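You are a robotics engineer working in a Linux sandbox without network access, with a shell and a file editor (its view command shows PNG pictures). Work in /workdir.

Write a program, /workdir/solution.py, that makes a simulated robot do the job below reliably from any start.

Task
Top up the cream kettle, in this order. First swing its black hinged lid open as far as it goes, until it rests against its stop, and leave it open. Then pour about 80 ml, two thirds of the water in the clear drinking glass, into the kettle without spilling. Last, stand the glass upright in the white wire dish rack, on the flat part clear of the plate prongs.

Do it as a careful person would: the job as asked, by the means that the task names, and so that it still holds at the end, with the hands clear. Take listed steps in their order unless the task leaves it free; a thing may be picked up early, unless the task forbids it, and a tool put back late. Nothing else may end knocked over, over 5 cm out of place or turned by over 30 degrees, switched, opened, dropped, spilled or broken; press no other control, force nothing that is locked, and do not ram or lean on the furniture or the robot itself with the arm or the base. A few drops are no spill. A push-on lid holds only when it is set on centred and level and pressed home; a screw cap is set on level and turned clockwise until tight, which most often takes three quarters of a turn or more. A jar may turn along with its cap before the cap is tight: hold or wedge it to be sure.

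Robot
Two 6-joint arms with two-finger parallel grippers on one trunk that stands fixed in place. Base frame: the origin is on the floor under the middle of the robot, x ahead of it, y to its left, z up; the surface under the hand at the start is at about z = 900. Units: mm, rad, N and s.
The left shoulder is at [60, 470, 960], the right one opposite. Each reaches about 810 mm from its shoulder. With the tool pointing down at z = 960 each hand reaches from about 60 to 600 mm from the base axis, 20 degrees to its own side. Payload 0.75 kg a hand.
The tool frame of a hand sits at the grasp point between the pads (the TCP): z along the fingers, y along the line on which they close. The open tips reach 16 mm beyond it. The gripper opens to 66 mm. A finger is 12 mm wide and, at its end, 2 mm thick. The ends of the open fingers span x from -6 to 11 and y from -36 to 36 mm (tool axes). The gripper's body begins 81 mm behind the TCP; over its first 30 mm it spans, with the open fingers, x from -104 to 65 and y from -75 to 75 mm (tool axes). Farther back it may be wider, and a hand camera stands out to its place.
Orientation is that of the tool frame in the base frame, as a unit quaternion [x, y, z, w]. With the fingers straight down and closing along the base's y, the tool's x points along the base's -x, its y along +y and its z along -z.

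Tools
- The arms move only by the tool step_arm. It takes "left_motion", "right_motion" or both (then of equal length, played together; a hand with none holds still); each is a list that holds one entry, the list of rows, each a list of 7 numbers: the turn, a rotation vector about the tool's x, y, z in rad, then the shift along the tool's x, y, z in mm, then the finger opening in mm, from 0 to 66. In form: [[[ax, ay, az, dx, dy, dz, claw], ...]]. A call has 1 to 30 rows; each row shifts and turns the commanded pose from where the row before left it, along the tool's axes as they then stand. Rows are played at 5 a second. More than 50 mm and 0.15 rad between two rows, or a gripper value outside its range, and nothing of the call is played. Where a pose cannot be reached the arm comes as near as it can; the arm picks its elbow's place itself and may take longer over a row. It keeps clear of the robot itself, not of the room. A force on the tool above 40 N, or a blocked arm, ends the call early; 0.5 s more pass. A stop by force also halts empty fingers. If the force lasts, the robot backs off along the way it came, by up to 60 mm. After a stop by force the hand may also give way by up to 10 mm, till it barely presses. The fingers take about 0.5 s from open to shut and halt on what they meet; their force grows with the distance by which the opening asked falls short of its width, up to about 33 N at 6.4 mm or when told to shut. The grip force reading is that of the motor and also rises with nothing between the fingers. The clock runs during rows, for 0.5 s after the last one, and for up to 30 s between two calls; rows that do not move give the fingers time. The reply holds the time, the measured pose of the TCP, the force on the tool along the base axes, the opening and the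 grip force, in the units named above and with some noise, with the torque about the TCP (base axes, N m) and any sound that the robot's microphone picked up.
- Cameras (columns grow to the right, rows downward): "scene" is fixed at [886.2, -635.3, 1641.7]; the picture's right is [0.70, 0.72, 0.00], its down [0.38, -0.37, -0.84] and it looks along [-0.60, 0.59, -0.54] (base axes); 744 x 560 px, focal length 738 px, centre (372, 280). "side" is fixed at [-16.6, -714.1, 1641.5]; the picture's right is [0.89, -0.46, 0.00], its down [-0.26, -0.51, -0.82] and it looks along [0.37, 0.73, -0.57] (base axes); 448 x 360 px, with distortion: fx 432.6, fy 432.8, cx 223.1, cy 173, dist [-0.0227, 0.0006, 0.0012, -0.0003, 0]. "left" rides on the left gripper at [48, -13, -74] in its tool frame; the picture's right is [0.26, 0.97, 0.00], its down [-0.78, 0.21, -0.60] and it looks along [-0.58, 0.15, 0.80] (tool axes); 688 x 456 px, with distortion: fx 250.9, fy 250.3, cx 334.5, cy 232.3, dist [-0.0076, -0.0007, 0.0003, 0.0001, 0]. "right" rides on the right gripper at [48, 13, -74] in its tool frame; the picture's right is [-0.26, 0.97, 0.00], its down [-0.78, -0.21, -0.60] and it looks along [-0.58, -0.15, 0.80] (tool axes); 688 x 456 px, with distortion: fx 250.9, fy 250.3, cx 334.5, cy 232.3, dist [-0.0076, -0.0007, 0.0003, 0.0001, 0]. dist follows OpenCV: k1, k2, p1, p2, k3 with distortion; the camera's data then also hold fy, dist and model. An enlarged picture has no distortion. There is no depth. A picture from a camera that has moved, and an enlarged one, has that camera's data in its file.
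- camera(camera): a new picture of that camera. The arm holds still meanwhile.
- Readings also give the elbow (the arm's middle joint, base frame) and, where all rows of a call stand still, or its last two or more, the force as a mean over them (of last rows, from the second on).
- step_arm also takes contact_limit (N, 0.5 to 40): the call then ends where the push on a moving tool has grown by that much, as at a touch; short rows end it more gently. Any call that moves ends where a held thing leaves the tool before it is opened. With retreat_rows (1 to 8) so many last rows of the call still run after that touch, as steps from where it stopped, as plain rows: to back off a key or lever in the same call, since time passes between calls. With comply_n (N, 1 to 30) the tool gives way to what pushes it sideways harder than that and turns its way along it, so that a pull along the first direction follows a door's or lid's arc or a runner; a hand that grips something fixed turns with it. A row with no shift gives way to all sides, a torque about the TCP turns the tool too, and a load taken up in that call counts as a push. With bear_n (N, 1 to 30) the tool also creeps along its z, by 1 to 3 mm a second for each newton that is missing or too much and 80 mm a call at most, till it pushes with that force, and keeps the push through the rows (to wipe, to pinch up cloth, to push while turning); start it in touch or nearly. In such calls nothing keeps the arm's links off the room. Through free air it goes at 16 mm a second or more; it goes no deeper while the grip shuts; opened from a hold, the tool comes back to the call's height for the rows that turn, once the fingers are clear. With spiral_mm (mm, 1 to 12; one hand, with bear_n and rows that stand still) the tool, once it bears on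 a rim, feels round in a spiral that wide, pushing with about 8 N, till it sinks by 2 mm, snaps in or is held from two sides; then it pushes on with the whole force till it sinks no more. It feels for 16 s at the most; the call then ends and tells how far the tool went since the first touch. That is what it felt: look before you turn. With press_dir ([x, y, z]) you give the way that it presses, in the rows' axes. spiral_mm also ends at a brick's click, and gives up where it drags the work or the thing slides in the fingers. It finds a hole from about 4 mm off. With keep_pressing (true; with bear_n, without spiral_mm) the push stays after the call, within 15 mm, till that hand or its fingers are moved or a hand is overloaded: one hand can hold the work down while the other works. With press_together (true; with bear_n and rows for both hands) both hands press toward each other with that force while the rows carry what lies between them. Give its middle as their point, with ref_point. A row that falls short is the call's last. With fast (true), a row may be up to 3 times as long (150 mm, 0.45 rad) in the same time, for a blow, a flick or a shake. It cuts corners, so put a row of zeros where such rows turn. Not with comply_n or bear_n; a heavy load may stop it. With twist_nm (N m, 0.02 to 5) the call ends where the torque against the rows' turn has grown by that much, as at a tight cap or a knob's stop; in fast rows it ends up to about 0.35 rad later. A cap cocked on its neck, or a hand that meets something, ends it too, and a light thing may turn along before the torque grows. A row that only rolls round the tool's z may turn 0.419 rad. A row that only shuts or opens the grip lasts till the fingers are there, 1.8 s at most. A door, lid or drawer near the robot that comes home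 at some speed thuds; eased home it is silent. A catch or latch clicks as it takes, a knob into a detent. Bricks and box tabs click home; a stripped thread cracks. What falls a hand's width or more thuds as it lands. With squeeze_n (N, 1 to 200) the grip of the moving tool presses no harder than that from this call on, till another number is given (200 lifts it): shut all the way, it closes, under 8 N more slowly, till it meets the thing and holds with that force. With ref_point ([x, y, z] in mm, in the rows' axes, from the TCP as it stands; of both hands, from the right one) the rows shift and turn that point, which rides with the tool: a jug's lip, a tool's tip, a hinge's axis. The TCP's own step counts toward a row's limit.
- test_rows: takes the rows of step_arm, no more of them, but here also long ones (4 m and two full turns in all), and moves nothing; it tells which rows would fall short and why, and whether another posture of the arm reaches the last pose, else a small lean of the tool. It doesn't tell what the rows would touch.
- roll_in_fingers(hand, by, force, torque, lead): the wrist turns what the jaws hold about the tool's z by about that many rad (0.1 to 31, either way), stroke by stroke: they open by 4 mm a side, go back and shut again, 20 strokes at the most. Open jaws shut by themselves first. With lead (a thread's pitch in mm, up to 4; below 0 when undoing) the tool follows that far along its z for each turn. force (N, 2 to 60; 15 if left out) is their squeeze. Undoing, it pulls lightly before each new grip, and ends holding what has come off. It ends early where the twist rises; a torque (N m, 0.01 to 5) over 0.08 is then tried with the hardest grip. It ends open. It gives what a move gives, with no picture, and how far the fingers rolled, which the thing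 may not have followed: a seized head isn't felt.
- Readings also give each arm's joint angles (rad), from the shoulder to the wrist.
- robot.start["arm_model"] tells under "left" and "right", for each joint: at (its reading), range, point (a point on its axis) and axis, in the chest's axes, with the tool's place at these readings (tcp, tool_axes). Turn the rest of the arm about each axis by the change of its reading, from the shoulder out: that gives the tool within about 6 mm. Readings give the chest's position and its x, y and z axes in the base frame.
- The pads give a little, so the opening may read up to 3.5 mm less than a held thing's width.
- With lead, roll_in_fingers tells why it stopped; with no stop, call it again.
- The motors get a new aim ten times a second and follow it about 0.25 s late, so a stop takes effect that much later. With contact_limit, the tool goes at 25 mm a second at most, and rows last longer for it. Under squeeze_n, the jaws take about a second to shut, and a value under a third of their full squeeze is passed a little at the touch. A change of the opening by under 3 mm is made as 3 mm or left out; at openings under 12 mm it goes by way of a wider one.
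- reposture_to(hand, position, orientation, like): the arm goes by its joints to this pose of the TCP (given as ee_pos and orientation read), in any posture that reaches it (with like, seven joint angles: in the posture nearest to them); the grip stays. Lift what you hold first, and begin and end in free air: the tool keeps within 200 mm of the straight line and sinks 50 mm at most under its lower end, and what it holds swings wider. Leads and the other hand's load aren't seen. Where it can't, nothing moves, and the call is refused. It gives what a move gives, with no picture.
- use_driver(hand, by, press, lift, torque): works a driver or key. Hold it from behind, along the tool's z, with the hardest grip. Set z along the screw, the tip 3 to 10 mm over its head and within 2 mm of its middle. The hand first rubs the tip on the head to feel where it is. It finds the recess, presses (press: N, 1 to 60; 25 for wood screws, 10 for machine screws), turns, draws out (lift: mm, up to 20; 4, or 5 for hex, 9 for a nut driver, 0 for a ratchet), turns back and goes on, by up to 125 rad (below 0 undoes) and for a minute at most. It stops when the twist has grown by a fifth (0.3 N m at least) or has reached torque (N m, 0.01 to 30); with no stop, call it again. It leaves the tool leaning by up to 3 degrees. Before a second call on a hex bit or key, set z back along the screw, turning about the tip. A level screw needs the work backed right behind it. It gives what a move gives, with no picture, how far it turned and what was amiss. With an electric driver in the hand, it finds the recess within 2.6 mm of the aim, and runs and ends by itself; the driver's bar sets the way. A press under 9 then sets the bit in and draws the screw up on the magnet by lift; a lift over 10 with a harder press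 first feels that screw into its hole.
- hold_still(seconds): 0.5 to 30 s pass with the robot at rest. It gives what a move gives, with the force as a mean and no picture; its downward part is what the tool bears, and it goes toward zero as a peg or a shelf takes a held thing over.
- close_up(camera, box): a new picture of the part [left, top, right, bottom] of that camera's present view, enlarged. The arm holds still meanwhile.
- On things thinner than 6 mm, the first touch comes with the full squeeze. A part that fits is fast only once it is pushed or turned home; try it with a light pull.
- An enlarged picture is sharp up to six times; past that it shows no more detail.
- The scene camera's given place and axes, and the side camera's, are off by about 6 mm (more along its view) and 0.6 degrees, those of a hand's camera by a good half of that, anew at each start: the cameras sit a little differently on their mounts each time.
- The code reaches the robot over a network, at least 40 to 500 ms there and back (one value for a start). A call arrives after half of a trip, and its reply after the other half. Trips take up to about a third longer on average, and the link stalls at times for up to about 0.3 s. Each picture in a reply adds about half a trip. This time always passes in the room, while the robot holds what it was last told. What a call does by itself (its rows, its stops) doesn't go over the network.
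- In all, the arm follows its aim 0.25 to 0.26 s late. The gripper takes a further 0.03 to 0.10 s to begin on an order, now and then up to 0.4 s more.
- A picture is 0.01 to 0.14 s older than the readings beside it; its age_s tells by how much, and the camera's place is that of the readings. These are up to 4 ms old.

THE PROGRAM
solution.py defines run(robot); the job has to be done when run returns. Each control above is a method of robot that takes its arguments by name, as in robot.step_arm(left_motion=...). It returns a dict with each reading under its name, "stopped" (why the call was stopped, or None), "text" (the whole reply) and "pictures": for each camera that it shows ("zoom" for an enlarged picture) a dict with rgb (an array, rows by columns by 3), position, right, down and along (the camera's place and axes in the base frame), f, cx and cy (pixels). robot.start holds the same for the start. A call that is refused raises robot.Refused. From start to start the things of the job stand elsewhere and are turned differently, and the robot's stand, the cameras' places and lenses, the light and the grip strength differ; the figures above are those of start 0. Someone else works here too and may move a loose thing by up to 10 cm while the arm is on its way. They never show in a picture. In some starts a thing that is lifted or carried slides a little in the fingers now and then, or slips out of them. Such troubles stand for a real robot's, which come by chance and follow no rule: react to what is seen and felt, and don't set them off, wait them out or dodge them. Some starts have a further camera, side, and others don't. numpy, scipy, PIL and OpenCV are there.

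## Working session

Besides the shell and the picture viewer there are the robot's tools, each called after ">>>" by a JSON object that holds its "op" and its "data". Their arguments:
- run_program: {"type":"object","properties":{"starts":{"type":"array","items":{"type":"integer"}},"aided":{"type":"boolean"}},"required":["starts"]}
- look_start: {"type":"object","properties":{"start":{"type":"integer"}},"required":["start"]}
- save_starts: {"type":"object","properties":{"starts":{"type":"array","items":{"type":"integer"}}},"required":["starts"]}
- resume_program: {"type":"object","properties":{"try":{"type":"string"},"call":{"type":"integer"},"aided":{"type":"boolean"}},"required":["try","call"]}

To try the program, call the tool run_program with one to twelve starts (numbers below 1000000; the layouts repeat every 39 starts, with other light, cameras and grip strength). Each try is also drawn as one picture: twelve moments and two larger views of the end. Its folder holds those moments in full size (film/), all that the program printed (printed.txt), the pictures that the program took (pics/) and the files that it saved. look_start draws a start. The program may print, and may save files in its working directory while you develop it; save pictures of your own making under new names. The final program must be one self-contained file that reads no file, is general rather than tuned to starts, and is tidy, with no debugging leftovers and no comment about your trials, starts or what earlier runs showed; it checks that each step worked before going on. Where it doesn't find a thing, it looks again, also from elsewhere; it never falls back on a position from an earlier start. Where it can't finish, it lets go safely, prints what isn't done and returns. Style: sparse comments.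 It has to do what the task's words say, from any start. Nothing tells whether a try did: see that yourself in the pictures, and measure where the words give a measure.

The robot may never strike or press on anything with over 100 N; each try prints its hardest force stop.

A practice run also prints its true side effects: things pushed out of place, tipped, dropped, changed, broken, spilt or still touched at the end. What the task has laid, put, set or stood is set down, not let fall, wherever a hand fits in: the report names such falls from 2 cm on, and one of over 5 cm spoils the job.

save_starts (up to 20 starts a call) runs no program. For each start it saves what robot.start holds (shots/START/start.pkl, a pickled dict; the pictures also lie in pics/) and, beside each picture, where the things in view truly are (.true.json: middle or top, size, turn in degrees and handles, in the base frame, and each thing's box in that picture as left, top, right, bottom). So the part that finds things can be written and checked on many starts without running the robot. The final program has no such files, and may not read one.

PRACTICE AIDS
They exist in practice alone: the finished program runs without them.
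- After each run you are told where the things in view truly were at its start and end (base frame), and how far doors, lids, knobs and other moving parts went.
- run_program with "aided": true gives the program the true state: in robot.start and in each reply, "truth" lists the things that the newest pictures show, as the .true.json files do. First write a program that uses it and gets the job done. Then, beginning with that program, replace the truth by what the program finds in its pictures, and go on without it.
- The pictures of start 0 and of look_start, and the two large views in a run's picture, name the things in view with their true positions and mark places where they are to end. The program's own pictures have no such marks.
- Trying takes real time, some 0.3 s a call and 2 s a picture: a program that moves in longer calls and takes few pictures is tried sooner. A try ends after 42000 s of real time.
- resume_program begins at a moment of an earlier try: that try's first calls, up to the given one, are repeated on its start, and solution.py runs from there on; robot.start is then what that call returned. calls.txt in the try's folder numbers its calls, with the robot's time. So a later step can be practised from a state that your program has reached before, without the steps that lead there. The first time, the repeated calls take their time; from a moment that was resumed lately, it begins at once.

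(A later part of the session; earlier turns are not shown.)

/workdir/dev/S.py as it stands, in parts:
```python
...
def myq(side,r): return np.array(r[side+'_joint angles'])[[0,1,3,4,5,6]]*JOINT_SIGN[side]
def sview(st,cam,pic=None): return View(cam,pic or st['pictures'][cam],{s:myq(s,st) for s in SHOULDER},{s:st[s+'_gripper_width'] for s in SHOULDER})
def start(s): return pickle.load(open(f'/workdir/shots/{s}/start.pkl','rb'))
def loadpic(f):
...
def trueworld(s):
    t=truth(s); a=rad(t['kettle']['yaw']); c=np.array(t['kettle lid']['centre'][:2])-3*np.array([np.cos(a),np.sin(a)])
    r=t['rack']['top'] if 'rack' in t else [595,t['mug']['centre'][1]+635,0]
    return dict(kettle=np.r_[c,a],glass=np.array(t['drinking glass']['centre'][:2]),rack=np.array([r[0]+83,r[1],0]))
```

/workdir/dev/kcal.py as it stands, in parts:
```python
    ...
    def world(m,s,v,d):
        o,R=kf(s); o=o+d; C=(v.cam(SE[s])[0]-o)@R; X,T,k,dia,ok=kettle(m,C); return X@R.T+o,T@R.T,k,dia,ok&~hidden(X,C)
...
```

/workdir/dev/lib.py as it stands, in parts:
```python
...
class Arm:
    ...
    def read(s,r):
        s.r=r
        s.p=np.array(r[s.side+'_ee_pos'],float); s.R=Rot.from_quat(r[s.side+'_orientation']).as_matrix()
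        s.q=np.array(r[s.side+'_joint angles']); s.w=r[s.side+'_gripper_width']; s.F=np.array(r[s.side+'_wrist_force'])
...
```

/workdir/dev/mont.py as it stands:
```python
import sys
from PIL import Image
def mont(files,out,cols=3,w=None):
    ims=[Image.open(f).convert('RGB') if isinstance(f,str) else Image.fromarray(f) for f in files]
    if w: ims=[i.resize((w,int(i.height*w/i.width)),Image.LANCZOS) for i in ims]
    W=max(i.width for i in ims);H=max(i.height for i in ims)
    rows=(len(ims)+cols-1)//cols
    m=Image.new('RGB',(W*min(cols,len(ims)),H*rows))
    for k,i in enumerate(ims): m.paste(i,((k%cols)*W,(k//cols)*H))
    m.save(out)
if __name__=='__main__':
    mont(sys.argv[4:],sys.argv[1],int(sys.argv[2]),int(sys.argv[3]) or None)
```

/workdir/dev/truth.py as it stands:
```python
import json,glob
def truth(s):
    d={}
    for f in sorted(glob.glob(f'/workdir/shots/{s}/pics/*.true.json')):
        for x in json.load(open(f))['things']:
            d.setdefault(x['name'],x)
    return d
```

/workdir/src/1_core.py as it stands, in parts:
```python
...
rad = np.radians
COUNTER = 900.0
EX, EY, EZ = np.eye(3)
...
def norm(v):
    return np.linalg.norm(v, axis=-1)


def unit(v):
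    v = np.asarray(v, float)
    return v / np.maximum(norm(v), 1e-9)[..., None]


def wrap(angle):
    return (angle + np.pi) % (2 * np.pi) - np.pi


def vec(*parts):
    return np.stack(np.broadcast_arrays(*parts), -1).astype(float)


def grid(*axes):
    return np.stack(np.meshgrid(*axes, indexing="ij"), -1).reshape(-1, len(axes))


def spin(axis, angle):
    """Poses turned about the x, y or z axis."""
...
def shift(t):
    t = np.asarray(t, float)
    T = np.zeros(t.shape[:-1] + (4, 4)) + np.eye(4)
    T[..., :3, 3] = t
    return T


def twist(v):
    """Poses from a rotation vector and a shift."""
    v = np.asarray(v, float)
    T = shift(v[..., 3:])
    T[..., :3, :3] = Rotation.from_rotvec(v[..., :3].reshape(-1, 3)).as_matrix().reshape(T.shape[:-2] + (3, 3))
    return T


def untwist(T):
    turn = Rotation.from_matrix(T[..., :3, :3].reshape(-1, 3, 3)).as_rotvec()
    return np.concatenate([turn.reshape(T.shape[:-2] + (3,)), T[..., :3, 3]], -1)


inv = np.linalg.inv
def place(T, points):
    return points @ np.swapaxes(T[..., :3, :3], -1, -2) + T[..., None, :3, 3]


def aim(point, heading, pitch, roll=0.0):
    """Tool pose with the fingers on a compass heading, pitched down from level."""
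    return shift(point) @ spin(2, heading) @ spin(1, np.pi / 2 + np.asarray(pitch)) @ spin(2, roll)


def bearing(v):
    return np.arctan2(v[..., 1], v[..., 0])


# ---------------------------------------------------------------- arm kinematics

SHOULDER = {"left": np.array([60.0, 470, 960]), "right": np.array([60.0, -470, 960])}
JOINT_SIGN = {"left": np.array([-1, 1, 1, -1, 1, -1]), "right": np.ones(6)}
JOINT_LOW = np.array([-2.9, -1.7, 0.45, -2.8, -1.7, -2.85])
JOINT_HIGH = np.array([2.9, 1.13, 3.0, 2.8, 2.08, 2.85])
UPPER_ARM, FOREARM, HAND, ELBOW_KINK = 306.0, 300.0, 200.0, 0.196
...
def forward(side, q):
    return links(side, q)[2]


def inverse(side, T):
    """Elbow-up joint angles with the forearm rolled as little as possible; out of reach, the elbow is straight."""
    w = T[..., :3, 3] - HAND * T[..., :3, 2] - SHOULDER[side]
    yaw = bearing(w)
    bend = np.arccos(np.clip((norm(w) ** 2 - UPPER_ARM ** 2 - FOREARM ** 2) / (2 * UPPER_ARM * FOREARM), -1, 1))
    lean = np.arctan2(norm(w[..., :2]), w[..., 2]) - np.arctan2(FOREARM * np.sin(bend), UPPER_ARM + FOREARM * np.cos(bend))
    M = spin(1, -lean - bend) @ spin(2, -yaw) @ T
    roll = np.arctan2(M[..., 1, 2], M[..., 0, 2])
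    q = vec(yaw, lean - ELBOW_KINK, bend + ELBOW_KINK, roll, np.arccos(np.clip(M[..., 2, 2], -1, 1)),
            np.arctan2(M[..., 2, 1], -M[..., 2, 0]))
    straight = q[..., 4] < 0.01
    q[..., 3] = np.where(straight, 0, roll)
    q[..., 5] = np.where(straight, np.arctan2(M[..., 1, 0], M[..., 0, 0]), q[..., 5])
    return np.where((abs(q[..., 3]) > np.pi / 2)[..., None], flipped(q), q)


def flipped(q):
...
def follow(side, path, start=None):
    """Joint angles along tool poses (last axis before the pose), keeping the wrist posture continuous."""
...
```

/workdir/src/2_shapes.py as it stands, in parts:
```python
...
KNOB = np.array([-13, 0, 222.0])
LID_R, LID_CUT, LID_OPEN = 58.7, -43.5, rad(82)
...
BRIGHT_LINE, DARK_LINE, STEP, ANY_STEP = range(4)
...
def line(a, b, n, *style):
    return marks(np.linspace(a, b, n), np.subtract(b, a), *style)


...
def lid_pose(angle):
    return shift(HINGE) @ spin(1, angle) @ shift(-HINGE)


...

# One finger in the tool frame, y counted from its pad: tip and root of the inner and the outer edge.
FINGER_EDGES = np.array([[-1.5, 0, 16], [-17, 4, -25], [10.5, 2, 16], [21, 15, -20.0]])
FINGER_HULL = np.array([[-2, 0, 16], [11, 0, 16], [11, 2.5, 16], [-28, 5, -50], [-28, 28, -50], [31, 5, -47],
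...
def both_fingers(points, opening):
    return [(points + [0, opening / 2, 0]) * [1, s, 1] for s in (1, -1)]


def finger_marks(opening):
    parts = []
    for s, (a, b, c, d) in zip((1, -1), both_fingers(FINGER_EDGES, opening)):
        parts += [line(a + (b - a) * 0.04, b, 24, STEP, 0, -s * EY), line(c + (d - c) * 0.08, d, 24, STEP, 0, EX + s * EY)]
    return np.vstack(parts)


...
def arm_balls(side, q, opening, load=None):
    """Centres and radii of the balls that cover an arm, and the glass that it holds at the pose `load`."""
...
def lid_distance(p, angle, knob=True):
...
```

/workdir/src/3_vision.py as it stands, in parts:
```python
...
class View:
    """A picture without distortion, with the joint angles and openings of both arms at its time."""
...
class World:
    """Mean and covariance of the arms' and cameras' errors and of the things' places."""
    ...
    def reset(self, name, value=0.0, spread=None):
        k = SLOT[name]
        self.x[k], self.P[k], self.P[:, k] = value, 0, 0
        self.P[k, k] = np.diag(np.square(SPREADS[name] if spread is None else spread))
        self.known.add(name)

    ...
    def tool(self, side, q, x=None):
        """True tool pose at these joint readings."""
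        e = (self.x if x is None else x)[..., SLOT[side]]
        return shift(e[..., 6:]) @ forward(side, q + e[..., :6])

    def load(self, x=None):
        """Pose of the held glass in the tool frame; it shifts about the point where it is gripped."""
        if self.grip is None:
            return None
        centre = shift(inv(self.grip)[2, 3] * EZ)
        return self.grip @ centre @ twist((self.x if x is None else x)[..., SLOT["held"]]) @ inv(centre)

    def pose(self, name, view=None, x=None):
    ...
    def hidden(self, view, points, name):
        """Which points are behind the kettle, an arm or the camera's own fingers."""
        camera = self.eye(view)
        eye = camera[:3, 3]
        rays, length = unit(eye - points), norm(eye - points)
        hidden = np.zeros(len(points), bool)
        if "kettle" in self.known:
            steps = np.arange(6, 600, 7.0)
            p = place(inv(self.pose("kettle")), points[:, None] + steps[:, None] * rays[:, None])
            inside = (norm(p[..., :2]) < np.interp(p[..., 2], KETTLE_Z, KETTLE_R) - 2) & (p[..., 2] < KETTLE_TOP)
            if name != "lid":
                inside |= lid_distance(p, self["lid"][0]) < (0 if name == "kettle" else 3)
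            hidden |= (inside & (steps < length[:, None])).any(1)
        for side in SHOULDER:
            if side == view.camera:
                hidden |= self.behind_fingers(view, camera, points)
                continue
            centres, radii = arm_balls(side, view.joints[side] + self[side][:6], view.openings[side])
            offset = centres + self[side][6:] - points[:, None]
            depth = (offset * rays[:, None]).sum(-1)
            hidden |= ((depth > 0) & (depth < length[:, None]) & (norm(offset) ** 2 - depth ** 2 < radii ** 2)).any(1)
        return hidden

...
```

View /workdir/dev/v.png

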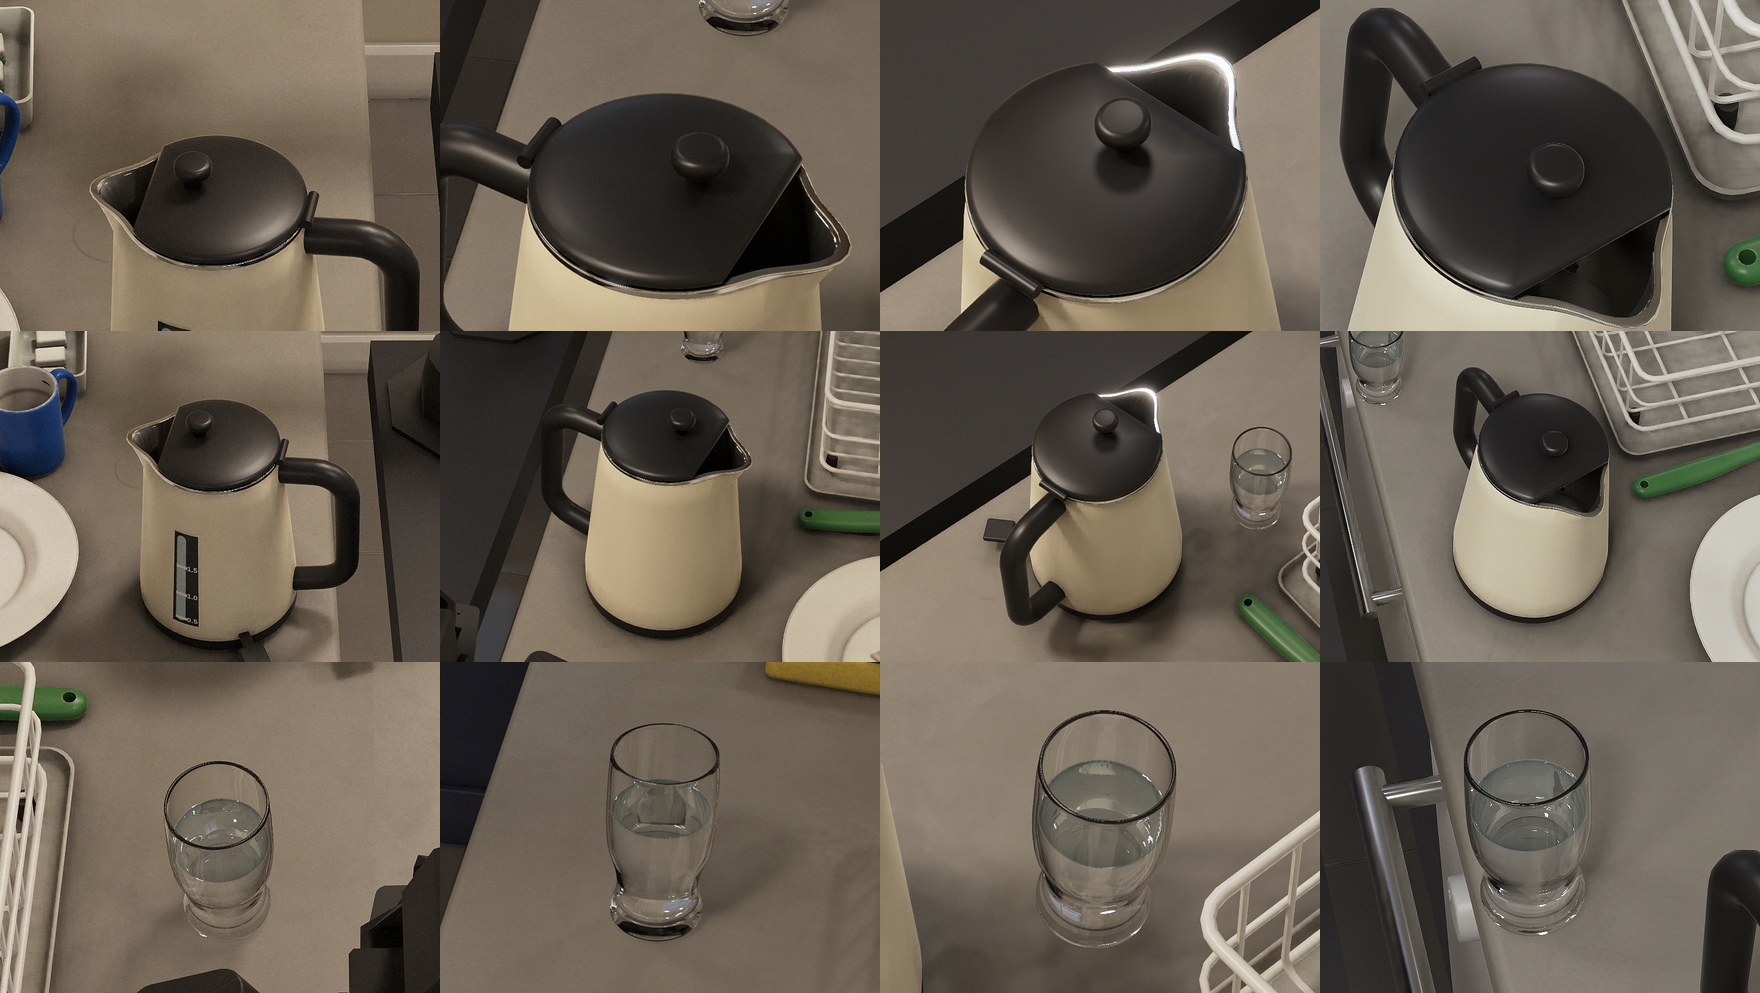

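```bash
cd /workdir; cat > dev/t.py <<'E'
from S import *
def ee(r,s):
    T=shift(r[s+'_ee_pos']); T[:3,:3]=Rotation.from_quat(r[s+'_orientation']).as_matrix(); return T
log,pics=pickle.load(open('runs/005_start7/log.pkl','rb'))
for side,cp,cR,r in log:
    if side!='left': continue
    C=shift(cp);C[:3,:3]=cR; q=myq(side,r); qc=follow(side,C[None],q)[0]
    print(round(r['time_s'],1),cp,ee(r,side)[:3,3]-cp,np.degrees(q-qc),r['left_wrist_force'])
E
python dev/t.py; cat runs/005_start7/printed.txt | tail -32 | cut -c1-260
```

```text
2.8 [ 520.  230. 1180.] [-3.1  2.9 -3.1] [-0.08 -0.41  0.49 -0.35  0.9   0.21] [-10.6, 7.4, -5.7]
6.4 [ 520.  230. 1180.] [-1.1  0.6 -0.5] [-0.25 -0.12  0.09  0.63  0.5  -0.35] [-5.8, 1.2, -0.2]
9.0 [ 480.  330. 1200.] [  5.   -3.3 -15. ] [-0.4   1.49  0.52  0.39 -0.15  0.28] [2.4, -1.9, -7.2]
12.7 [ 480.  330. 1200.] [  4.1  -2.9 -13.1] [-0.29  1.37  0.35  0.28  0.08  0.16] [5.0, -3.0, -4.1]
15.5 [ 480.  330. 1200.] [  4.   -3.  -12.3] [-0.29  1.26  0.35  0.1   0.08  0.16] [8.5, -3.8, 3.0]
18.5 [ 480.  330. 1200.] [  3.4  -2.8 -11.6] [-0.17  1.14  0.23 -0.01  0.08  0.16] [5.0, -2.1, -2.2]
21.7 [ 480.  330. 1200.] [  3.5  -2.4 -10.9] [-0.17  1.14  0.23  0.1   0.19  0.16] [3.7, -1.0, -1.9]
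24.7 [ 480.  330. 1200.] [  3.2  -2.4 -10.4] [-0.17  1.08  0.23  0.22  0.19  0.16] [6.9, -1.9, 3.5]
28.2 [ 480.  330. 1200.] [ 2.9 -2.1 -9.4] [-0.17  1.08  0.23  0.28  0.08  0.16] [7.7, -2.5, 3.1]
31.8 [ 432.43  394.51 1100.  ] [ 3.37 -2.21 -5.3 ] [-0.23  1.43 -0.81  0.    0.94  0.29] [12.5, -4.0, 4.4]
33.1 [ 432.43  394.51 1040.  ] [ 1.17 -0.71  0.4 ] [-0.11  0.25 -0.45  1.6   0.29 -1.32] [4.7, -2.3, 4.8]
34.2 [ 432.43  394.51 1000.  ] [ 3.17  0.99 22.5 ] [ 0.34 -2.   -1.14  0.57 -0.12 -2.69] [-5.2, 3.2, 23.2]
35.1 [ 432.43  394.51 1003.  ] [ 2.37 -1.71 18.7 ] [-0.23 -1.46 -0.66 -0.17 -1.07 -3.32] [-7.0, 3.5, 15.4]
36.0 [ 432.43  394.51 1006.  ] [ 3.07 -0.71 15.7 ] [-0.23 -0.94 -0.76 -0.97 -1.1  -2.58] [-2.6, 2.8, 10.3]
36.8 [ 432.43  394.51 1009.  ] [ 2.47 -0.71 12.2 ] [-0.11 -0.78 -0.55 -0.92 -1.01 -2.58] [-2.2, -0.6, 8.0]
37.6 [ 432.43  394.51 1012.  ] [ 1.97 -0.51  9.  ] [-0.11 -0.45 -0.4  -0.57 -0.86 -2.29] [-2.0, -0.4, 5.5]
38.4 [ 432.43  394.51 1015.  ] [ 2.07 -0.31  5.9 ] [-0.06 -0.19 -0.31 -0.17 -0.75 -2.01] [0.5, 0.3, 3.3]
39.3 [ 432.43  394.51 1030.  ] [-0.23 -0.01 -9.7 ] [-0.06  1.2   0.45 -0.17 -0.44  0.29] [4.2, 0.2, -10.1]
41.1 [ 432.43  394.51 1200.  ] [  2.57  -0.71 -11.8 ] [-0.06  0.84  0.92 -0.   -0.38  0.29] [3.9, 0.3, -8.1]
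42.5 [ 530.43  374.64 1200.  ] [-4.03  0.36 -2.7 ] [-0.06 -0.58  0.78  0.17  0.32  0.17] [-12.1, 0.9, -5.6]
44.1 [ 432.43  394.51 1100.  ] [ 3.17 -1.91 -4.1 ] [-0.23  1.14 -0.6   2.29  0.44 -1.89] [13.0, -3.1, 2.7]
45.6 [ 432.43  394.51 1100.  ] [-3.23  1.39 -0.2 ] [-0.23 -0.91  1.05  0.92 -0.68 -0.57] [-9.6, 1.1, -6.3]
46.4 [ 432.62  395.49 1100.  ] [-3.02 -0.29 -0.1 ] [-0.3  -0.5   0.48  0.43  0.01 -0.48] [-10.0, 0.1, -5.8]
47.2 [ 432.82  396.47 1100.  ] [-2.72 -0.37 -0.2 ] [-0.31 -0.51  0.48  0.51  0.01 -0.55] [-9.7, 1.0, -5.7]
48.0 [ 433.02  397.45 1100.  ] [-2.62 -0.55 -0.1 ] [-0.38 -0.39  0.37  0.6   0.01 -0.57] [-10.0, 0.4, -5.6]
48.9 [ 433.22  398.43 1100.  ] [-2.22 -0.73  0.  ] [-0.39 -0.4   0.37  0.51  0.   -0.53] [-10.4, -0.1, -6.7]
49.7 [ 433.42  399.41 1100.  ] [-2.22 -0.31  0.  ] [-0.23 -0.4   0.38  0.36 -0.   -0.32] [-9.0, 0.3, -5.4]
50.5 [ 433.22  398.43 1100.  ] [-1.92  0.77  0.2 ] [ 0.01 -0.4   0.26  0.11  0.    0.04] [-7.8, 3.2, -4.3]
51.4 [ 433.02  397.45 1100.  ] [-1.72  0.85  0.4 ] [ 0.02 -0.39  0.26  0.2   0.01  0.  ] [-8.3, 2.6, -6.2]
52.2 [ 432.82  396.47 1100.  ] [-1.92  0.93  0.6 ] [-0.02 -0.39  0.25  0.23  0.12 -0.04] [-6.6, 2.4, -3.7]
53.0 [ 432.62  395.49 1100.  ] [-1.62  0.91  0.2 ] [ 0.05 -0.28  0.2   0.26  0.13 -0.08] [-4.7, 2.0, -0.7]
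53.9 [ 432.43  394.51 1100.  ] [-1.43  0.99  0.5 ] [ 0.06 -0.28  0.2   0.17  0.13 -0.  ] [-4.1, 2.7, -0.1]
54.7 [ 432.23  393.53 1100.  ] [-1.73  0.87  0.4 ] [ 0.01 -0.28  0.2   0.26  0.01 -0.04] [-3.7, 2.1, -1.7]
55.7 [ 434.21  403.33 1100.  ] [-1.71 -1.43  0.3 ] [-0.38 -0.31  0.22  0.59  0.09 -0.73] [-6.2, -0.9, -4.5]
56.5 [ 432.23  393.53 1100.  ] [-1.43  1.17  0.6 ] [ 0.13 -0.28  0.2   0.14  0.13  0.08] [-4.7, 2.3, -3.7]
STOP stopped in row 1 (left hand): the force on the tool changed by as much as was asked; the commanded pose now lies on the row's line, as far along as the tool got
time_s: 57.6
left_ee_pos: [429.8, 394.0, 1099.5]
left_orientation: [0.092, 0.92, -0.037, 0.379]
left_wrist_force: [-6.5, 2.6, -7.0]
left_moment: [-0.11, -0.24, -0.01]
left_gripper_width: 65.9
left_finger_force: 0.2
left_joint angles: [0.206, -0.401, 0.0, 2.032, -0.01, 0.733, 0.01]
left_elbow: [-0.9, 483.0, 1259.0]
right_ee_pos: [448.3, -298.9, 1248.8]
right_orientation: [-0.182, 0.89, 0.081, 0.409]
right_wrist_force: [-6.2, -3.6, -9.8]
right_moment: [0.18, -0.27, -0.01]
right_gripper_width: 65.9
right_finger_force: 0.1
right_joint angles: [0.424, -0.211, 0.0, 1.396, -0.024, 1.098, 0.021]
right_elbow: [55.9, -472.0, 1266.1]
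left joints allow a turn about the tool's z of: [2.967, -2.967]
chest position: [0.0, 0.2, 960.0]
chest axes: [[1.0, 0.0, 0.0], [0.0, 1.0, 0.0], [0.0, 0.0, 1.0]]
stopped in row 1 (left hand): the force on the tool changed by as much as was asked; the commanded pose now lies on the row's line, as far along as the tool got
left hand would fall short: row 1 (row 1: joint 2 at its end (1 is at the shoulder); short by 114.0 mm and 0.0 rad; no clear posture reaches the last pose from here)
```

```bash
cd /workdir
python - <<'E'
import re
s=open('src/1_core.py').read()
a=s.index('def inverse(side, T):'); 
s=s[:a]+'''def inverse(side, T):
    """Joint angles with the elbow up and the wrist bent forward; out of reach, the elbow is straight."""
    w = T[..., :3, 3] - HAND * T[..., :3, 2] - SHOULDER[side]
    yaw = bearing(w)
    bend = np.arccos(np.clip((norm(w) ** 2 - UPPER_ARM ** 2 - FOREARM ** 2) / (2 * UPPER_ARM * FOREARM), -1, 1))
    lean = np.arctan2(norm(w[..., :2]), w[..., 2]) - np.arctan2(FOREARM * np.sin(bend), UPPER_ARM + FOREARM * np.cos(bend))
    M = spin(1, -lean - bend) @ spin(2, -yaw) @ T
    return vec(yaw, lean - ELBOW_KINK, bend + ELBOW_KINK, np.arctan2(M[..., 1, 2], M[..., 0, 2]),
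               np.arccos(np.clip(M[..., 2, 2], -1, 1)), np.arctan2(M[..., 2, 1], -M[..., 2, 0]))


def joint_room(q):
    return np.minimum(q - JOINT_LOW, JOINT_HIGH - q).min(-1)


'''
s=s.replace('''JOINT_SIGN = {"left": np.array([-1, 1, 1, -1, 1, -1]), "right": np.ones(6)}
JOINT_LOW = np.array([-2.9, -1.7, 0.45, -2.8, -1.7, -2.85])
JOINT_HIGH = np.array([2.9, 1.13, 3.0, 2.8, 2.08, 2.85])''','''JOINT_LOW = np.array([-2.0, -1.6, 0.45, -2.8, 0.22, -2.8])
JOINT_HIGH = np.array([2.0, 1.13, 2.8, 2.8, 2.08, 2.8])''')
s=s.replace('''def bearing(v):
    return np.arctan2(v[..., 1], v[..., 0])
''','''def bearing(v):
    return np.arctan2(v[..., 1], v[..., 0])


def compass(angle):
    return vec(np.cos(angle), np.sin(angle), 0)
''')
open('src/1_core.py','w').write(s)
s=open('src/2_shapes.py').read()
s=s.replace('''# One finger in the tool frame, y counted from its pad: tip and root of the inner and the outer edge.
FINGER_EDGES = np.array([[-1.5, 0, 16], [-17, 4, -25], [10.5, 2, 16], [21, 15, -20.0]])''','''# One finger in the tool frame, y counted from its pad: the ends of its inner edge, its outer edge and its tip.
FINGER_EDGES = np.array([[-1.78, -0.17, 14.4], [-15.77, 3.69, -25], [8.46, 2.65, 13.1], [15.58, 15.9, -20],
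                         [-0.75, -0.21, 15.17], [6.05, -0.08, 15.51]])''')
s=s.replace('''    for s, (a, b, c, d) in zip((1, -1), both_fingers(FINGER_EDGES, opening)):
        parts += [line(a + (b - a) * 0.04, b, 24, STEP, 0, -s * EY), line(c + (d - c) * 0.08, d, 24, STEP, 0, EX + s * EY)]''','''    for s, (a, b, c, d, e, f) in zip((1, -1), both_fingers(FINGER_EDGES, opening)):
        parts += [line(a, b, 20, STEP, 0, -s * EY), line(c, d, 20, STEP, 0, EX + s * EY), line(e, f, 6, STEP, 0, EZ)]''')
open('src/2_shapes.py','w').write(s)
s=open('src/3_vision.py').read()
s=s.replace('''    def load(self, x=None):''','''    def joints(self, side, T):
        """The joint readings at which the tool truly has the pose T."""
        return inverse(side, shift(-self[side][6:]) @ T) - self[side][:6]

    def balls(self, side, q, opening, load=None):
        centres, radii = arm_balls(side, q + self[side][:6], opening, load)
        return centres + self[side][6:], radii

    def load(self, x=None):''')
s=s.replace('''            centres, radii = arm_balls(side, view.joints[side] + self[side][:6], view.openings[side])
            offset = centres + self[side][6:] - points[:, None]''','''            centres, radii = self.balls(side, view.joints[side], view.openings[side])
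            offset = centres - points[:, None]''')
open('src/3_vision.py','w').write(s)
s=open('dev/S.py').read()
a=s.index('def myq'); b=s.index('def start')
s=s[:a]+'''def ee(r,s):
    T=shift(r[s+'_ee_pos']); T[:3,:3]=Rotation.from_quat(r[s+'_orientation']).as_matrix(); return T
def myq(side,r): return inverse(side,ee(r,side))
def sview(st,cam,pic=None): return View(cam,pic or st['pictures'][cam],{s:myq(s,st) for s in SHOULDER},{s:st[s+'_gripper_width'] for s in SHOULDER})
'''+s[b:]+'''def tworld(s):
    w=World()
    for k,v in trueworld(s).items(): w.reset(k,v)
    return w
'''
open('dev/S.py','w').write(s)
E
cat > src/5_plan.py <<'E'
# ---------------------------------------------------------------- planning

OPEN = 66.0
KNOB_GAP = 50.0


def clearance(world, side, q, opening, things, load=None, lid=None, first=0):
    """Least distance from the arm's balls (from the `first` on) to the counter and the named things."""
    centres, radii = world.balls(side, q, opening, load)
    centres, radii = centres[..., first:, :], radii[first:]
    gap = centres[..., 2] - COUNTER if "counter" in things else np.inf
    for name, distance in (("kettle", kettle_distance), ("glass", glass_distance), ("rack", rack_distance)):
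        if name in things and name in world.known:
            gap = np.minimum(gap, distance(place(inv(world.pose(name)), centres)))
    if "lid" in things and "kettle" in world.known:
        angle = world["lid"][0] if lid is None else np.asarray(lid)[..., None]
        gap = np.minimum(gap, lid_distance(place(inv(world.pose("kettle")), centres), angle, lid is None))
    return (gap - radii).min(-1)


def ease(q):
    """How far a path of joint angles stays from the joints' ends and from sudden wrist turns, in rad."""
    return np.minimum(joint_room(q).min(-1), 1.0 - abs(np.diff(q, axis=-2)).max((-1, -2)))


def best_path(q, cost, room, wanted):
    """Index and clearance of the path with the least cost among those that the arm can follow freely."""
    cost = cost + 40 * np.clip(0.25 - ease(q), 0, None)
    order = [i for i in np.argsort(cost) if ease(q[i]) > 0] if len(q) < 50 else np.argsort(np.where(ease(q) > 0, cost, np.inf))[:(ease(q) > 0).sum()]
    best = np.inf, None, -np.inf
    for batch in np.array_split(np.array(order, int), 1 + len(order) // 60):
        if not len(batch) or cost[batch[0]] > best[0]:
            break
        gap = room(batch)
        total = cost[batch] + 2 * np.clip(wanted - gap, 0, None) + 100 * (gap < 0)
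        k = total.argmin()
        best = min(best, (total[k], batch[k], gap[k]), key=lambda b: b[0])
    return best


def knob_path(world, grip, angles):
    return world.pose("kettle") @ lid_pose(angles) @ grip


def plan_lid(world, side):
    """Tool pose on the knob, in the kettle's frame, with which this arm can swing the lid all the way."""
    options = grid(rad(np.arange(0, 360, 10)), rad(np.arange(15, 76, 7.5)), rad([-180, -30, -15, 0, 15, 30]))
    grips = aim(KNOB, *options.T) @ shift(-6 * EZ)
    angles = np.linspace(world["lid"][0], LID_OPEN + rad(4), 8)
    swing = knob_path(world, grips[:, None], angles)
    path = np.concatenate([swing[:, :1] @ shift(-70 * EZ), swing, swing[:, -1:] @ shift(-50 * EZ)], 1)
    angles = np.r_[angles[0], angles, angles[-1]]
    q = world.joints(side, path)
    cost = 20 * abs(np.sin(options[:, 2])) + 3 * abs(options[:, 1] - rad(40)) + 0.5 * abs(np.diff(q, axis=1)).sum((1, 2))

    def room(i):
        return np.minimum(clearance(world, side, q[i], KNOB_GAP, ["lid"], lid=angles, first=6) + 12,
                          clearance(world, side, q[i], KNOB_GAP, ["kettle", "glass", "rack"], first=6)).min(-1)

    cost, i, gap = best_path(q, cost, room, 15)
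    return cost, (None if i is None else grips[i]), gap, None if i is None else (np.degrees(options[i]).round(), ease(q[i]).round(2))
E
cat > dev/t.py <<'E'
from S import *
for s in range(39):
    w=tworld(s); t=time.time(); o=[plan_lid(w,side) for side in SHOULDER]
    print(s,w['kettle'][:2].round(),round(np.degrees(w['kettle'][2])),[(round(c,1),round(g),x and (x[0].tolist(),float(x[1]))) if G is not None else None for c,G,g,x in o],round(time.time()-t,1))
E
python dev/t.py | sed 's/np.float64//g'
```

```text
0 [340. -31.] -84 [None, ((3.6), 17, ([80.0, 22.0, -180.0], 0.46))] 0.1
1 [411.  20.] -90 [None, ((3.9), 17, ([90.0, 22.0, -180.0], 0.33))] 0.1
2 [348. -15.] -72 [None, ((3.6), 15, ([60.0, 22.0, 0.0], 0.26))] 0.1
3 [ 365. -108.] 169 [((10.3), 17, ([90.0, 22.0, -180.0], 0.11)), ((3.0), 24, ([310.0, 38.0, 0.0], 0.26))] 0.1
4 [ 368. -125.] 129 [((138.5), -2, ([130.0, 15.0, -180.0], 0.3)), ((2.0), 23, ([250.0, 38.0, 0.0], 0.42))] 0.1
5 [371.  11.] -132 [((2.0), 23, ([110.0, 38.0, 0.0], 0.45)), ((3.5), 17, ([250.0, 22.0, -180.0], 0.34))] 0.1
6 [360. -30.] 98 [((3.6), 17, ([260.0, 22.0, -180.0], 0.41)), ((15.1), 9, ([250.0, 15.0, 0.0], 0.31))] 0.1
7 [381. -56.] 164 [((4.1), 17, ([90.0, 22.0, -180.0], 0.34)), ((2.7), 24, ([310.0, 38.0, 0.0], 0.37))] 0.1
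8 [433.  20.] 162 [((3.8), 17, ([90.0, 22.0, -180.0], 0.38)), ((2.7), 24, ([290.0, 38.0, 0.0], 0.3))] 0.1
9 [381.  39.] -127 [((2.0), 23, ([110.0, 38.0, 0.0], 0.46)), ((10.2), 12, ([240.0, 22.0, -180.0], 0.31))] 0.1
10 [362. -92.] 82 [((4.2), 17, ([260.0, 22.0, -180.0], 0.31)), ((18.2), 9, ([260.0, 15.0, 0.0], 0.18))] 0.1
11 [338.  70.] -59 [None, ((3.9), 22, ([110.0, 45.0, 0.0], 0.26))] 0.1
12 [379. -21.] -76 [None, ((4.7), 22, ([110.0, 53.0, 0.0], 0.26))] 0.1
13 [ 383. -117.] 176 [((11.6), 23, ([110.0, 38.0, 0.0], 0.07)), ((3.3), 24, ([300.0, 38.0, 0.0], 0.27))] 0.1
14 [378.   7.] 108 [((3.5), 17, ([250.0, 22.0, -180.0], 0.57)), ((15.1), 9, ([250.0, 15.0, 0.0], 0.32))] 0.1
15 [332.  58.] -41 [None, ((2.3), 24, ([60.0, 38.0, 0.0], 0.39))] 0.1
16 [ 404. -119.] -92 [None, ((3.5), 17, ([70.0, 22.0, -180.0], 0.35))] 0.1
17 [425. -24.] -83 [None, ((4.0), 17, ([90.0, 22.0, -180.0], 0.26))] 0.1
18 [321. -25.] 97 [((3.5), 17, ([260.0, 22.0, -180.0], 0.45)), ((15.2), 9, ([250.0, 15.0, 0.0], 0.26))] 0.1
19 [ 322. -144.] 73 [((4.7), 17, ([250.0, 22.0, -180.0], 0.27)), ((22.6), 9, ([270.0, 15.0, 0.0], 0.08))] 0.1
20 [422. -39.] -83 [None, ((3.5), 17, ([70.0, 22.0, -180.0], 0.25))] 0.1
21 [336. -10.] -2 [((2.8), 15, ([250.0, 22.0, 0.0], 0.41)), ((2.5), 20, ([110.0, 30.0, 0.0], 0.41))] 0.1
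22 [344. -62.] -55 [None, ((2.6), 24, ([50.0, 38.0, 0.0], 0.42))] 0.1
23 [ 345. -125.] 112 [((143.2), -2, ([230.0, 15.0, -180.0], 0.13)), ((2.5), 20, ([250.0, 30.0, 0.0], 0.28))] 0.1
24 [370. -29.] -127 [((2.5), 20, ([110.0, 30.0, 0.0], 0.37)), ((3.4), 17, ([250.0, 22.0, -180.0], 0.31))] 0.1
25 [393.  26.] 61 [((2.9), 24, ([300.0, 38.0, 0.0], 0.39)), None] 0.1
26 [326.  16.] -62 [None, ((3.4), 15, ([60.0, 22.0, 0.0], 0.33))] 0.1
27 [381.  42.] -176 [((3.3), 20, ([60.0, 30.0, 0.0], 0.32)), ((7.7), 22, ([250.0, 45.0, 0.0], 0.16))] 0.1
28 [418. -44.] 82 [((4.1), 17, ([270.0, 22.0, -180.0], 0.33)), None] 0.1
29 [314. -43.] -73 [None, ((3.5), 15, ([60.0, 22.0, 0.0], 0.26))] 0.1
30 [333.  28.] -16 [((10.4), 15, ([250.0, 22.0, 0.0], 0.07)), ((2.0), 23, ([110.0, 38.0, 0.0], 0.51))] 0.1
31 [ 393. -104.] 108 [((138.4), -2, ([230.0, 15.0, -180.0], 0.38)), ((2.3), 23, ([250.0, 38.0, 0.0], 0.25))] 0.1
32 [ 326. -131.] -28 [None, ((2.1), 23, ([110.0, 38.0, 0.0], 0.36))] 0.1
33 [381. -13.] 166 [((3.8), 17, ([80.0, 22.0, -180.0], 0.31)), ((2.7), 24, ([300.0, 38.0, 0.0], 0.45))] 0.1
34 [365. -41.] 99 [((3.7), 17, ([260.0, 22.0, -180.0], 0.25)), ((7.6), 15, ([250.0, 22.0, 0.0], 0.14))] 0.1
35 [323. -72.] 89 [((3.8), 17, ([260.0, 22.0, -180.0], 0.37)), ((15.4), 9, ([260.0, 15.0, 0.0], 0.26))] 0.1
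36 [ 334. -101.] -18 [None, ((2.1), 23, ([110.0, 38.0, 0.0], 0.31))] 0.1
37 [366. -72.] -96 [None, ((3.5), 17, ([90.0, 22.0, -180.0], 0.53))] 0.1
38 [ 462. -115.] -90 [None, ((4.4), 20, ([160.0, 60.0, 0.0], 0.26))] 0.1
```

```bash
cd /workdir; cat > src/5_plan.py <<'E'
# ---------------------------------------------------------------- planning

OPEN, KNOB_GAP = 66.0, 50.0
EVERYTHING = ("counter", "kettle", "lid", "glass", "rack")


def all_but(*names):
    return [name for name in EVERYTHING if name not in names]


def clearance(world, side, q, opening, things=EVERYTHING, load=None, swing=None):
    """Least distance between the arm and the things; with `swing`, the fingertips hold the lid at those angles."""
    centres, radii = world.balls(side, q, opening, load)
    if swing is not None:
        centres, radii = centres[..., 6:, :], radii[6:]
    gap = centres[..., 2] - COUNTER if "counter" in things else np.inf
    for name, distance in (("kettle", kettle_distance), ("glass", glass_distance), ("rack", rack_distance)):
        if name in things and name in world.known:
            gap = np.minimum(gap, distance(place(inv(world.pose(name)), centres)))
    if "lid" in things and "kettle" in world.known:
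        p = place(inv(world.pose("kettle")), centres)
        gap = np.minimum(gap, lid_distance(p, world["lid"][0]) if swing is None else lid_distance(p, swing[:, None], False) + 12)
    return (gap - radii).min(-1)


def ease(q):
    """How far paths of joint angles stay from the joints' ends and from sudden wrist turns, in rad."""
    return np.minimum(joint_room(q).min(-1), 1.2 - abs(np.diff(q, axis=-2)).max((-1, -2), initial=0))


def ranked(q, cost, room, wanted):
    """Costs and indices of the paths that the arm can follow without touching anything, best first."""
    cost = np.where(ease(q) > 0, cost + 40 * np.clip(0.25 - ease(q), 0, None), np.inf)
    order, found = np.argsort(cost)[:np.isfinite(cost).sum()], []
    for k in range(0, len(order), 50):
        batch = order[k:k + 50]
        if len(found) > 5 and cost[batch[0]] > found[5][0]:
            break
        gap = room(batch)
        total = cost[batch] + 40 * np.clip(1 - gap / wanted, 0, None) ** 2
        found = sorted(found + list(zip(total[gap > 0], batch[gap > 0])))
    return found


def between(a, b, n):
    """Poses on the straight way from a to b."""
    t = np.linspace(0, 1, n)[:, None]
    T = a @ twist(t * untwist(inv(a) @ b) * [1, 1, 1, 0, 0, 0])
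    T[:, :3, 3] = a[:3, 3] + t * (b[:3, 3] - a[:3, 3])
    return T


def chain(corners, n, join=np.linspace):
    return np.concatenate([join(a, b, n) for a, b in zip(corners, corners[1:])])


def plan_route(world, side, start, goal, opening, load=None):
    """Joint path between two postures: by the joints with an empty hand, upright and straight with the glass."""
    if load is None:
        back = -np.eye(6)[1]
        q = np.array([chain([start, start + a * back, goal + b * back, goal], 10)
                      for a, b in grid([0, 0.15, 0.3, 0.5, 0.8], [0, 0.15, 0.3, 0.5, 0.8])])
    else:
        a, b = world.tool(side, start), world.tool(side, goal)
        inward = [unit((SHOULDER[side] - T[:3, 3]) * [1, 1, 0]) for T in (a, b)]
        paths = []
        for rise, pull_a, pull_b, turn in grid([0, 40, 90], [0, 70], [0, 70, 140], [0, 0.5, 1]):
            top = max(a[2, 3], b[2, 3]) + rise
            c, d = (shift((top - T[2, 3]) * EZ + pull * way) @ T for T, pull, way in zip((a, b), (pull_a, pull_b), inward))
            mid = between(c, d, 3)[1]
            mid[:3, :3] = between(c, d, 3)[int(2 * turn), :3, :3]
            paths.append(chain([a, c, mid, d, b], 10, between))
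        q = world.joints(side, np.array(paths))
    # The ends may lie close to something; in between the path has to keep its distance.
    ends = clearance(world, side, np.array([start, goal]), opening, load=load)
    tips = forward(side, q)[..., :3, 3]
    allowed = np.minimum(*[gap + 0.2 * norm(tips - tips[:, [k]]) for gap, k in zip(ends - 3, (0, -1))])

    def room(i):
        return (clearance(world, side, q[i], opening, load=load) + np.clip(30 - allowed[i], 0, None)).min(-1) - 15

    cost = abs(np.diff(q, axis=1)).sum(1) @ [2, 2, 2, 0.5, 0.5, 0.5]
    best = ranked(q, cost, room, 20)
    return q[best[0][1]] if best else None


def knob_path(world, grip, angles):
    return world.pose("kettle") @ lid_pose(angles) @ grip


def plan_lid(world, side):
    """Costs and tool poses on the shut lid's knob, in the kettle's frame, from which this arm can swing it open."""
    options = grid(rad(np.arange(0, 360, 10)), rad(np.arange(15, 76, 7.5)), rad([-180, -15, 0, 15]))
    grips = aim(KNOB, *options.T) @ shift(-6 * EZ)
    angles = np.linspace(world["lid"][0], LID_OPEN + rad(4), 8)
    swing = knob_path(world, grips[:, None], angles)
    q = world.joints(side, np.concatenate([swing[:, :1] @ shift(-90 * EZ), swing, swing[:, -1:] @ shift(-50 * EZ)], 1))
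    cost = (20 * abs(np.sin(options[:, 2])) + 3 * (options[:, 2] < -3) + 3 * abs(options[:, 1] - rad(40))
            + 0.5 * abs(np.diff(q, axis=1)).sum((1, 2)))
    angles = np.r_[angles[0], angles, angles[-1]]
    best = ranked(q, cost, lambda i: clearance(world, side, q[i], KNOB_GAP, swing=angles).min(-1), 22)
    return [(cost, grips[i]) for cost, i in best[:6]]


def glass_grip(pitch, height):
    """Tool pose on the glass, in the frame of the glass."""
    return aim(np.asarray(height)[..., None] * EZ, 0, pitch) @ shift(3 * EZ)


def plan_stand(world, spot, grip, rise=120, things=EVERYTHING, held=False):
    """Costs and poses of the upright glass at a spot, turned so that the left hand can take it there or leave it."""
    turns = bearing(spot - SHOULDER["left"]) + rad(np.arange(-75, 76, 5))
    stands = shift(spot) @ spin(2, turns)
    tools = (stands @ grip)[:, None]
    lift = shift(np.linspace(0, rise, 7)[:, None] * EZ) @ tools
    q = world.joints("left", np.concatenate([tools @ shift(np.linspace(-100, -20, 5)[:, None] * EZ), lift], 1))
    others = [name for name in things if name != "glass"]

    def room(i):
        return np.minimum(clearance(world, "left", q[i, :6], OPEN, others).min(-1),
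                          clearance(world, "left", q[i, 6:], OPEN, others[1:], inv(grip)).min(-1))

    cost = 2 * abs(np.diff(q, axis=1)).sum((1, 2)) + 2 * abs(q[:, 5, 3])
    return [(cost, stands[i]) for cost, i in ranked(q, cost, room, 25)]


def pour_path(world, pour, tilts):
    """Poses of the glass over the kettle's mouth; `pour` is the hand's heading, the pour's direction and the drop."""
    heading, direction, drop = (np.asarray(v)[..., None] for v in np.moveaxis(pour, -1, 0))
    early = np.clip(rad(52) - tilts, 0, None)
    rise = np.maximum(drop, np.minimum(GLASS_H * np.cos(tilts) + 25, drop + 170 * early))
    lip = world.pose("kettle")[:3, 3] + (KETTLE_TOP + rise)[..., None] * EZ - (10 + 40 * early)[..., None] * compass(direction)
    return shift(lip) @ spin(2, direction) @ spin(1, tilts) @ shift([-RIM_R, 0, -GLASS_H]) @ spin(2, heading - direction)


def plan_pour(world, load, last):
    """Costs and parameters of the pours that the left arm can make up to the `last` tilt."""
    options = grid(rad(np.arange(-70, 71, 10)), rad([-120, -105, -90, -75, -60, -45, 45, 60, 75, 90, 105, 120]), [40, 48, 58, 70, 85])
    heading = bearing(world.pose("kettle")[:3, 3] - SHOULDER["left"]) + options[:, 0]
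    pours = vec(heading, heading + options[:, 1], options[:, 2])
    q = world.joints("left", pour_path(world, pours, np.linspace(0, last, 9)) @ inv(load))
    cost = 0.3 * (options[:, 2] - 40) + 4 * abs(np.cos(options[:, 1])) + 0.5 * abs(np.diff(q, axis=1)).sum((1, 2)) + abs(q[:, 0, 3])
    best = ranked(q, cost, lambda i: clearance(world, "left", q[i], 58, all_but("glass"), load).min(-1) - 4, 14)
    return [(cost, pours[i]) for cost, i in best[:8]]


def rack_path(world, berth, heights):
    """Poses of the upright glass above a place in the rack: x and y in the rack's frame, and the hand's heading."""
    x, y, heading = (np.asarray(v)[..., None] for v in np.moveaxis(berth, -1, 0))
    return world.pose("rack") @ shift(vec(x - 0.3 * np.clip(heights - 75, 0, None), y, RACK_FLOOR + heights)) @ spin(2, heading)


def plan_berth(world, load):
    """Costs and places between two wires of the rack's flat part where the left hand can leave the glass."""
    bays = [(a + b) / 2 for a, b in zip(RACK_WIRES, RACK_WIRES[1:]) if b - a < 35 and abs(a + b) < 270]
    berths = grid([-80, -70, -60], bays, rad(np.arange(-80, 81, 10)))
    tools = rack_path(world, berths, np.linspace(125, 0, 6)) @ inv(load)
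    q = world.joints("left", np.concatenate([tools, tools[:, -1:] @ shift(np.array([[-40], [-90]]) * EZ)], 1))
    cost = 0.1 * abs(berths[:, 0] + 75) + 0.01 * abs(berths[:, 1]) + 0.5 * abs(np.diff(q, axis=1)).sum((1, 2)) + abs(q[:, 0, 3])

    def room(i):
        return np.minimum(clearance(world, "left", q[i], OPEN, all_but("glass")).min(-1),
                          clearance(world, "left", q[i, :4], OPEN, all_but("glass"), load).min(-1) + 6) - 3

    return [(cost, berths[i]) for cost, i in ranked(q, cost, room, 18)[:8]]


E
cat > dev/t.py <<'E'
from S import *
def f(o,k=1): return (round(float(o[0][0]),1),(np.degrees(o[0][1]) if k else o[0][1]).round().tolist()) if o else None
for s in range(39):
    w=tworld(s); w.reset('lid',LID_OPEN,[.01]); t=time.time(); out=[]
    for p,h in ((25,58),(35,65),(45,75)):
        g=glass_grip(rad(p),h); st=plan_stand(w,w.pose('glass')[:3,3],g); po=plan_pour(w,inv(g),rad(84))
        out.append((round(float(st[0][0])) if st else None, (round(float(po[0][0])),int(round(np.degrees(wrap(po[0][1][1]-po[0][1][0])))),int(po[0][1][2])) if po else None))
    be=[]
    for p,h in ((35,75),(40,85),(45,75),(45,85),(52,85),(60,85)):
        g=glass_grip(rad(p),h); b=plan_berth(w,inv(g)); st=plan_stand(w,w.pose('glass')[:3,3],g); be.append((round(float(b[0][0])) if b else None,round(float(st[0][0])) if st else None))
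    print(s,out,be,round(time.time()-t,1))
E
python dev/t.py | sed 's/None/-/g; s/, /,/g'
```

```text
0 [(6,(12,-75,70)),(5,(11,-90,70)),(5,(10,-75,58))] [(-,5),(13,5),(17,5),(13,5),(12,3),(8,3)] 1.9
1 [(7,(12,-75,70)),(7,(11,-90,70)),(6,(14,-90,70))] [(-,6),(13,6),(16,6),(10,6),(10,3),(4,3)] 2.3
2 [(6,(12,-75,70)),(6,(11,-90,70)),(5,(8,75,58))] [(-,6),(13,5),(16,5),(11,5),(10,3),(6,3)] 2.0
3 [(5,-),(5,-),(5,-)] [(-,5),(13,5),(16,5),(10,5),(10,3),(4,3)] 1.8
4 [(5,-),(5,-),(5,-)] [(-,5),(13,5),(17,5),(13,5),(12,3),(8,3)] 1.3
5 [(6,(13,-60,70)),(5,(18,-60,85)),(5,(18,-75,85))] [(-,5),(13,5),(16,5),(10,5),(10,3),(4,3)] 2.6
6 [(6,-),(6,-),(6,-)] [(-,6),(13,6),(16,6),(10,5),(10,3),(4,3)] 2.3
7 [(6,(52,-60,85)),(6,-),(5,-)] [(-,6),(13,5),(16,5),(10,5),(10,3),(4,3)] 2.1
8 [(6,(54,-60,85)),(6,-),(5,-)] [(-,6),(35,5),(40,5),(28,5),(31,3),(10,3)] 1.9
9 [(6,(13,-60,70)),(5,(16,-45,70)),(5,(17,-75,85))] [(-,5),(13,5),(16,5),(11,5),(10,3),(6,3)] 2.4
10 [(10,-),(9,-),(9,-)] [(-,9),(13,9),(16,9),(10,9),(10,7),(4,7)] 1.9
11 [(6,(12,-75,70)),(6,(11,-90,70)),(5,(8,75,58))] [(-,6),(13,5),(16,5),(10,5),(10,3),(4,3)] 2.3
12 [(9,(12,-75,70)),(8,(11,-90,70)),(6,(10,75,58))] [(-,8),(13,6),(16,6),(10,6),(10,3),(4,3)] 2.1
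13 [(5,-),(5,-),(5,-)] [(-,5),(25,5),(29,5),(21,5),(23,3),(20,3)] 0.9
14 [(6,-),(6,-),(5,-)] [(-,6),(13,6),(16,5),(10,5),(10,3),(4,3)] 2.6
15 [(6,(12,-75,70)),(6,(11,90,70)),(5,(8,-75,58))] [(-,6),(13,5),(16,5),(10,5),(10,3),(4,3)] 2.4
16 [(5,(15,-90,85)),(5,-),(5,-)] [(-,5),(13,5),(16,5),(11,5),(10,3),(6,3)] 1.5
17 [(5,(12,-75,70)),(5,(11,-90,70)),(5,-)] [(-,5),(41,5),(-,5),(-,5),(-,3),(-,3)] 0.9
18 [(6,-),(5,-),(5,-)] [(-,5),(13,5),(16,5),(10,5),(10,3),(4,3)] 2.6
19 [(5,-),(5,-),(5,-)] [(-,5),(13,5),(17,5),(13,5),(12,3),(8,3)] 1.4
20 [(5,(12,-75,70)),(5,(11,-90,70)),(5,-)] [(-,5),(36,5),(41,5),(43,5),(31,3),(15,3)] 1.3
21 [(6,(12,75,70)),(6,(14,60,70)),(5,(17,60,85))] [(-,6),(13,5),(16,5),(10,5),(10,3),(4,3)] 2.5
22 [(5,(12,75,70)),(5,(11,90,70)),(5,(14,90,70))] [(-,5),(13,5),(16,5),(10,5),(10,3),(4,3)] 2.0
23 [(6,-),(5,-),(5,-)] [(-,5),(13,5),(16,5),(11,5),(10,3),(6,3)] 1.6
24 [(6,(13,-60,70)),(5,(17,-60,85)),(5,(22,-75,85))] [(-,5),(13,5),(16,5),(10,5),(10,3),(4,3)] 2.2
25 [(6,(14,60,70)),(6,(18,60,85)),(5,-)] [(-,6),(35,5),(40,5),(28,5),(31,3),(10,3)] 2.1
26 [(6,(12,-75,70)),(6,(11,-90,70)),(5,(8,75,58))] [(-,6),(13,5),(16,5),(10,5),(10,3),(4,3)] 2.3
27 [(8,(14,-60,70)),(8,(23,-45,85)),(6,-)] [(-,7),(13,7),(16,6),(10,6),(10,3),(4,3)] 2.7
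28 [(5,(55,60,85)),(5,-),(5,-)] [(-,5),(42,5),(-,5),(-,5),(-,3),(-,3)] 0.8
29 [(5,(12,-75,70)),(5,(11,-90,70)),(5,(8,75,58))] [(-,5),(13,5),(17,5),(13,5),(12,3),(8,3)] 1.9
30 [(7,(12,75,70)),(7,(12,45,58)),(6,(10,75,58))] [(-,7),(13,6),(16,6),(10,6),(10,3),(4,3)] 2.6
31 [(6,-),(5,-),(5,-)] [(-,5),(36,5),(41,5),(43,5),(31,3),(15,3)] 1.0
32 [(6,(12,75,70)),(5,(21,90,85)),(5,-)] [(-,5),(13,5),(16,5),(11,5),(10,3),(6,3)] 1.5
33 [(6,(19,-60,85)),(6,-),(6,-)] [(-,6),(13,6),(16,6),(10,5),(10,3),(4,3)] 2.4
34 [(6,-),(6,-),(5,-)] [(-,6),(13,5),(16,5),(11,5),(10,3),(6,3)] 2.0
35 [(6,-),(5,-),(5,-)] [(-,5),(13,5),(16,5),(10,5),(10,3),(4,3)] 2.1
36 [(5,(12,75,70)),(5,(15,90,85)),(5,-)] [(-,5),(13,5),(16,5),(10,5),(10,3),(4,3)] 1.8
37 [(6,(12,-75,70)),(6,(11,-90,70)),(5,-)] [(-,6),(13,6),(16,5),(10,5),(10,3),(4,3)] 1.9
38 [(6,-),(5,-),(5,-)] [(-,5),(36,5),(41,5),(43,5),(31,3),(15,3)] 0.9
```

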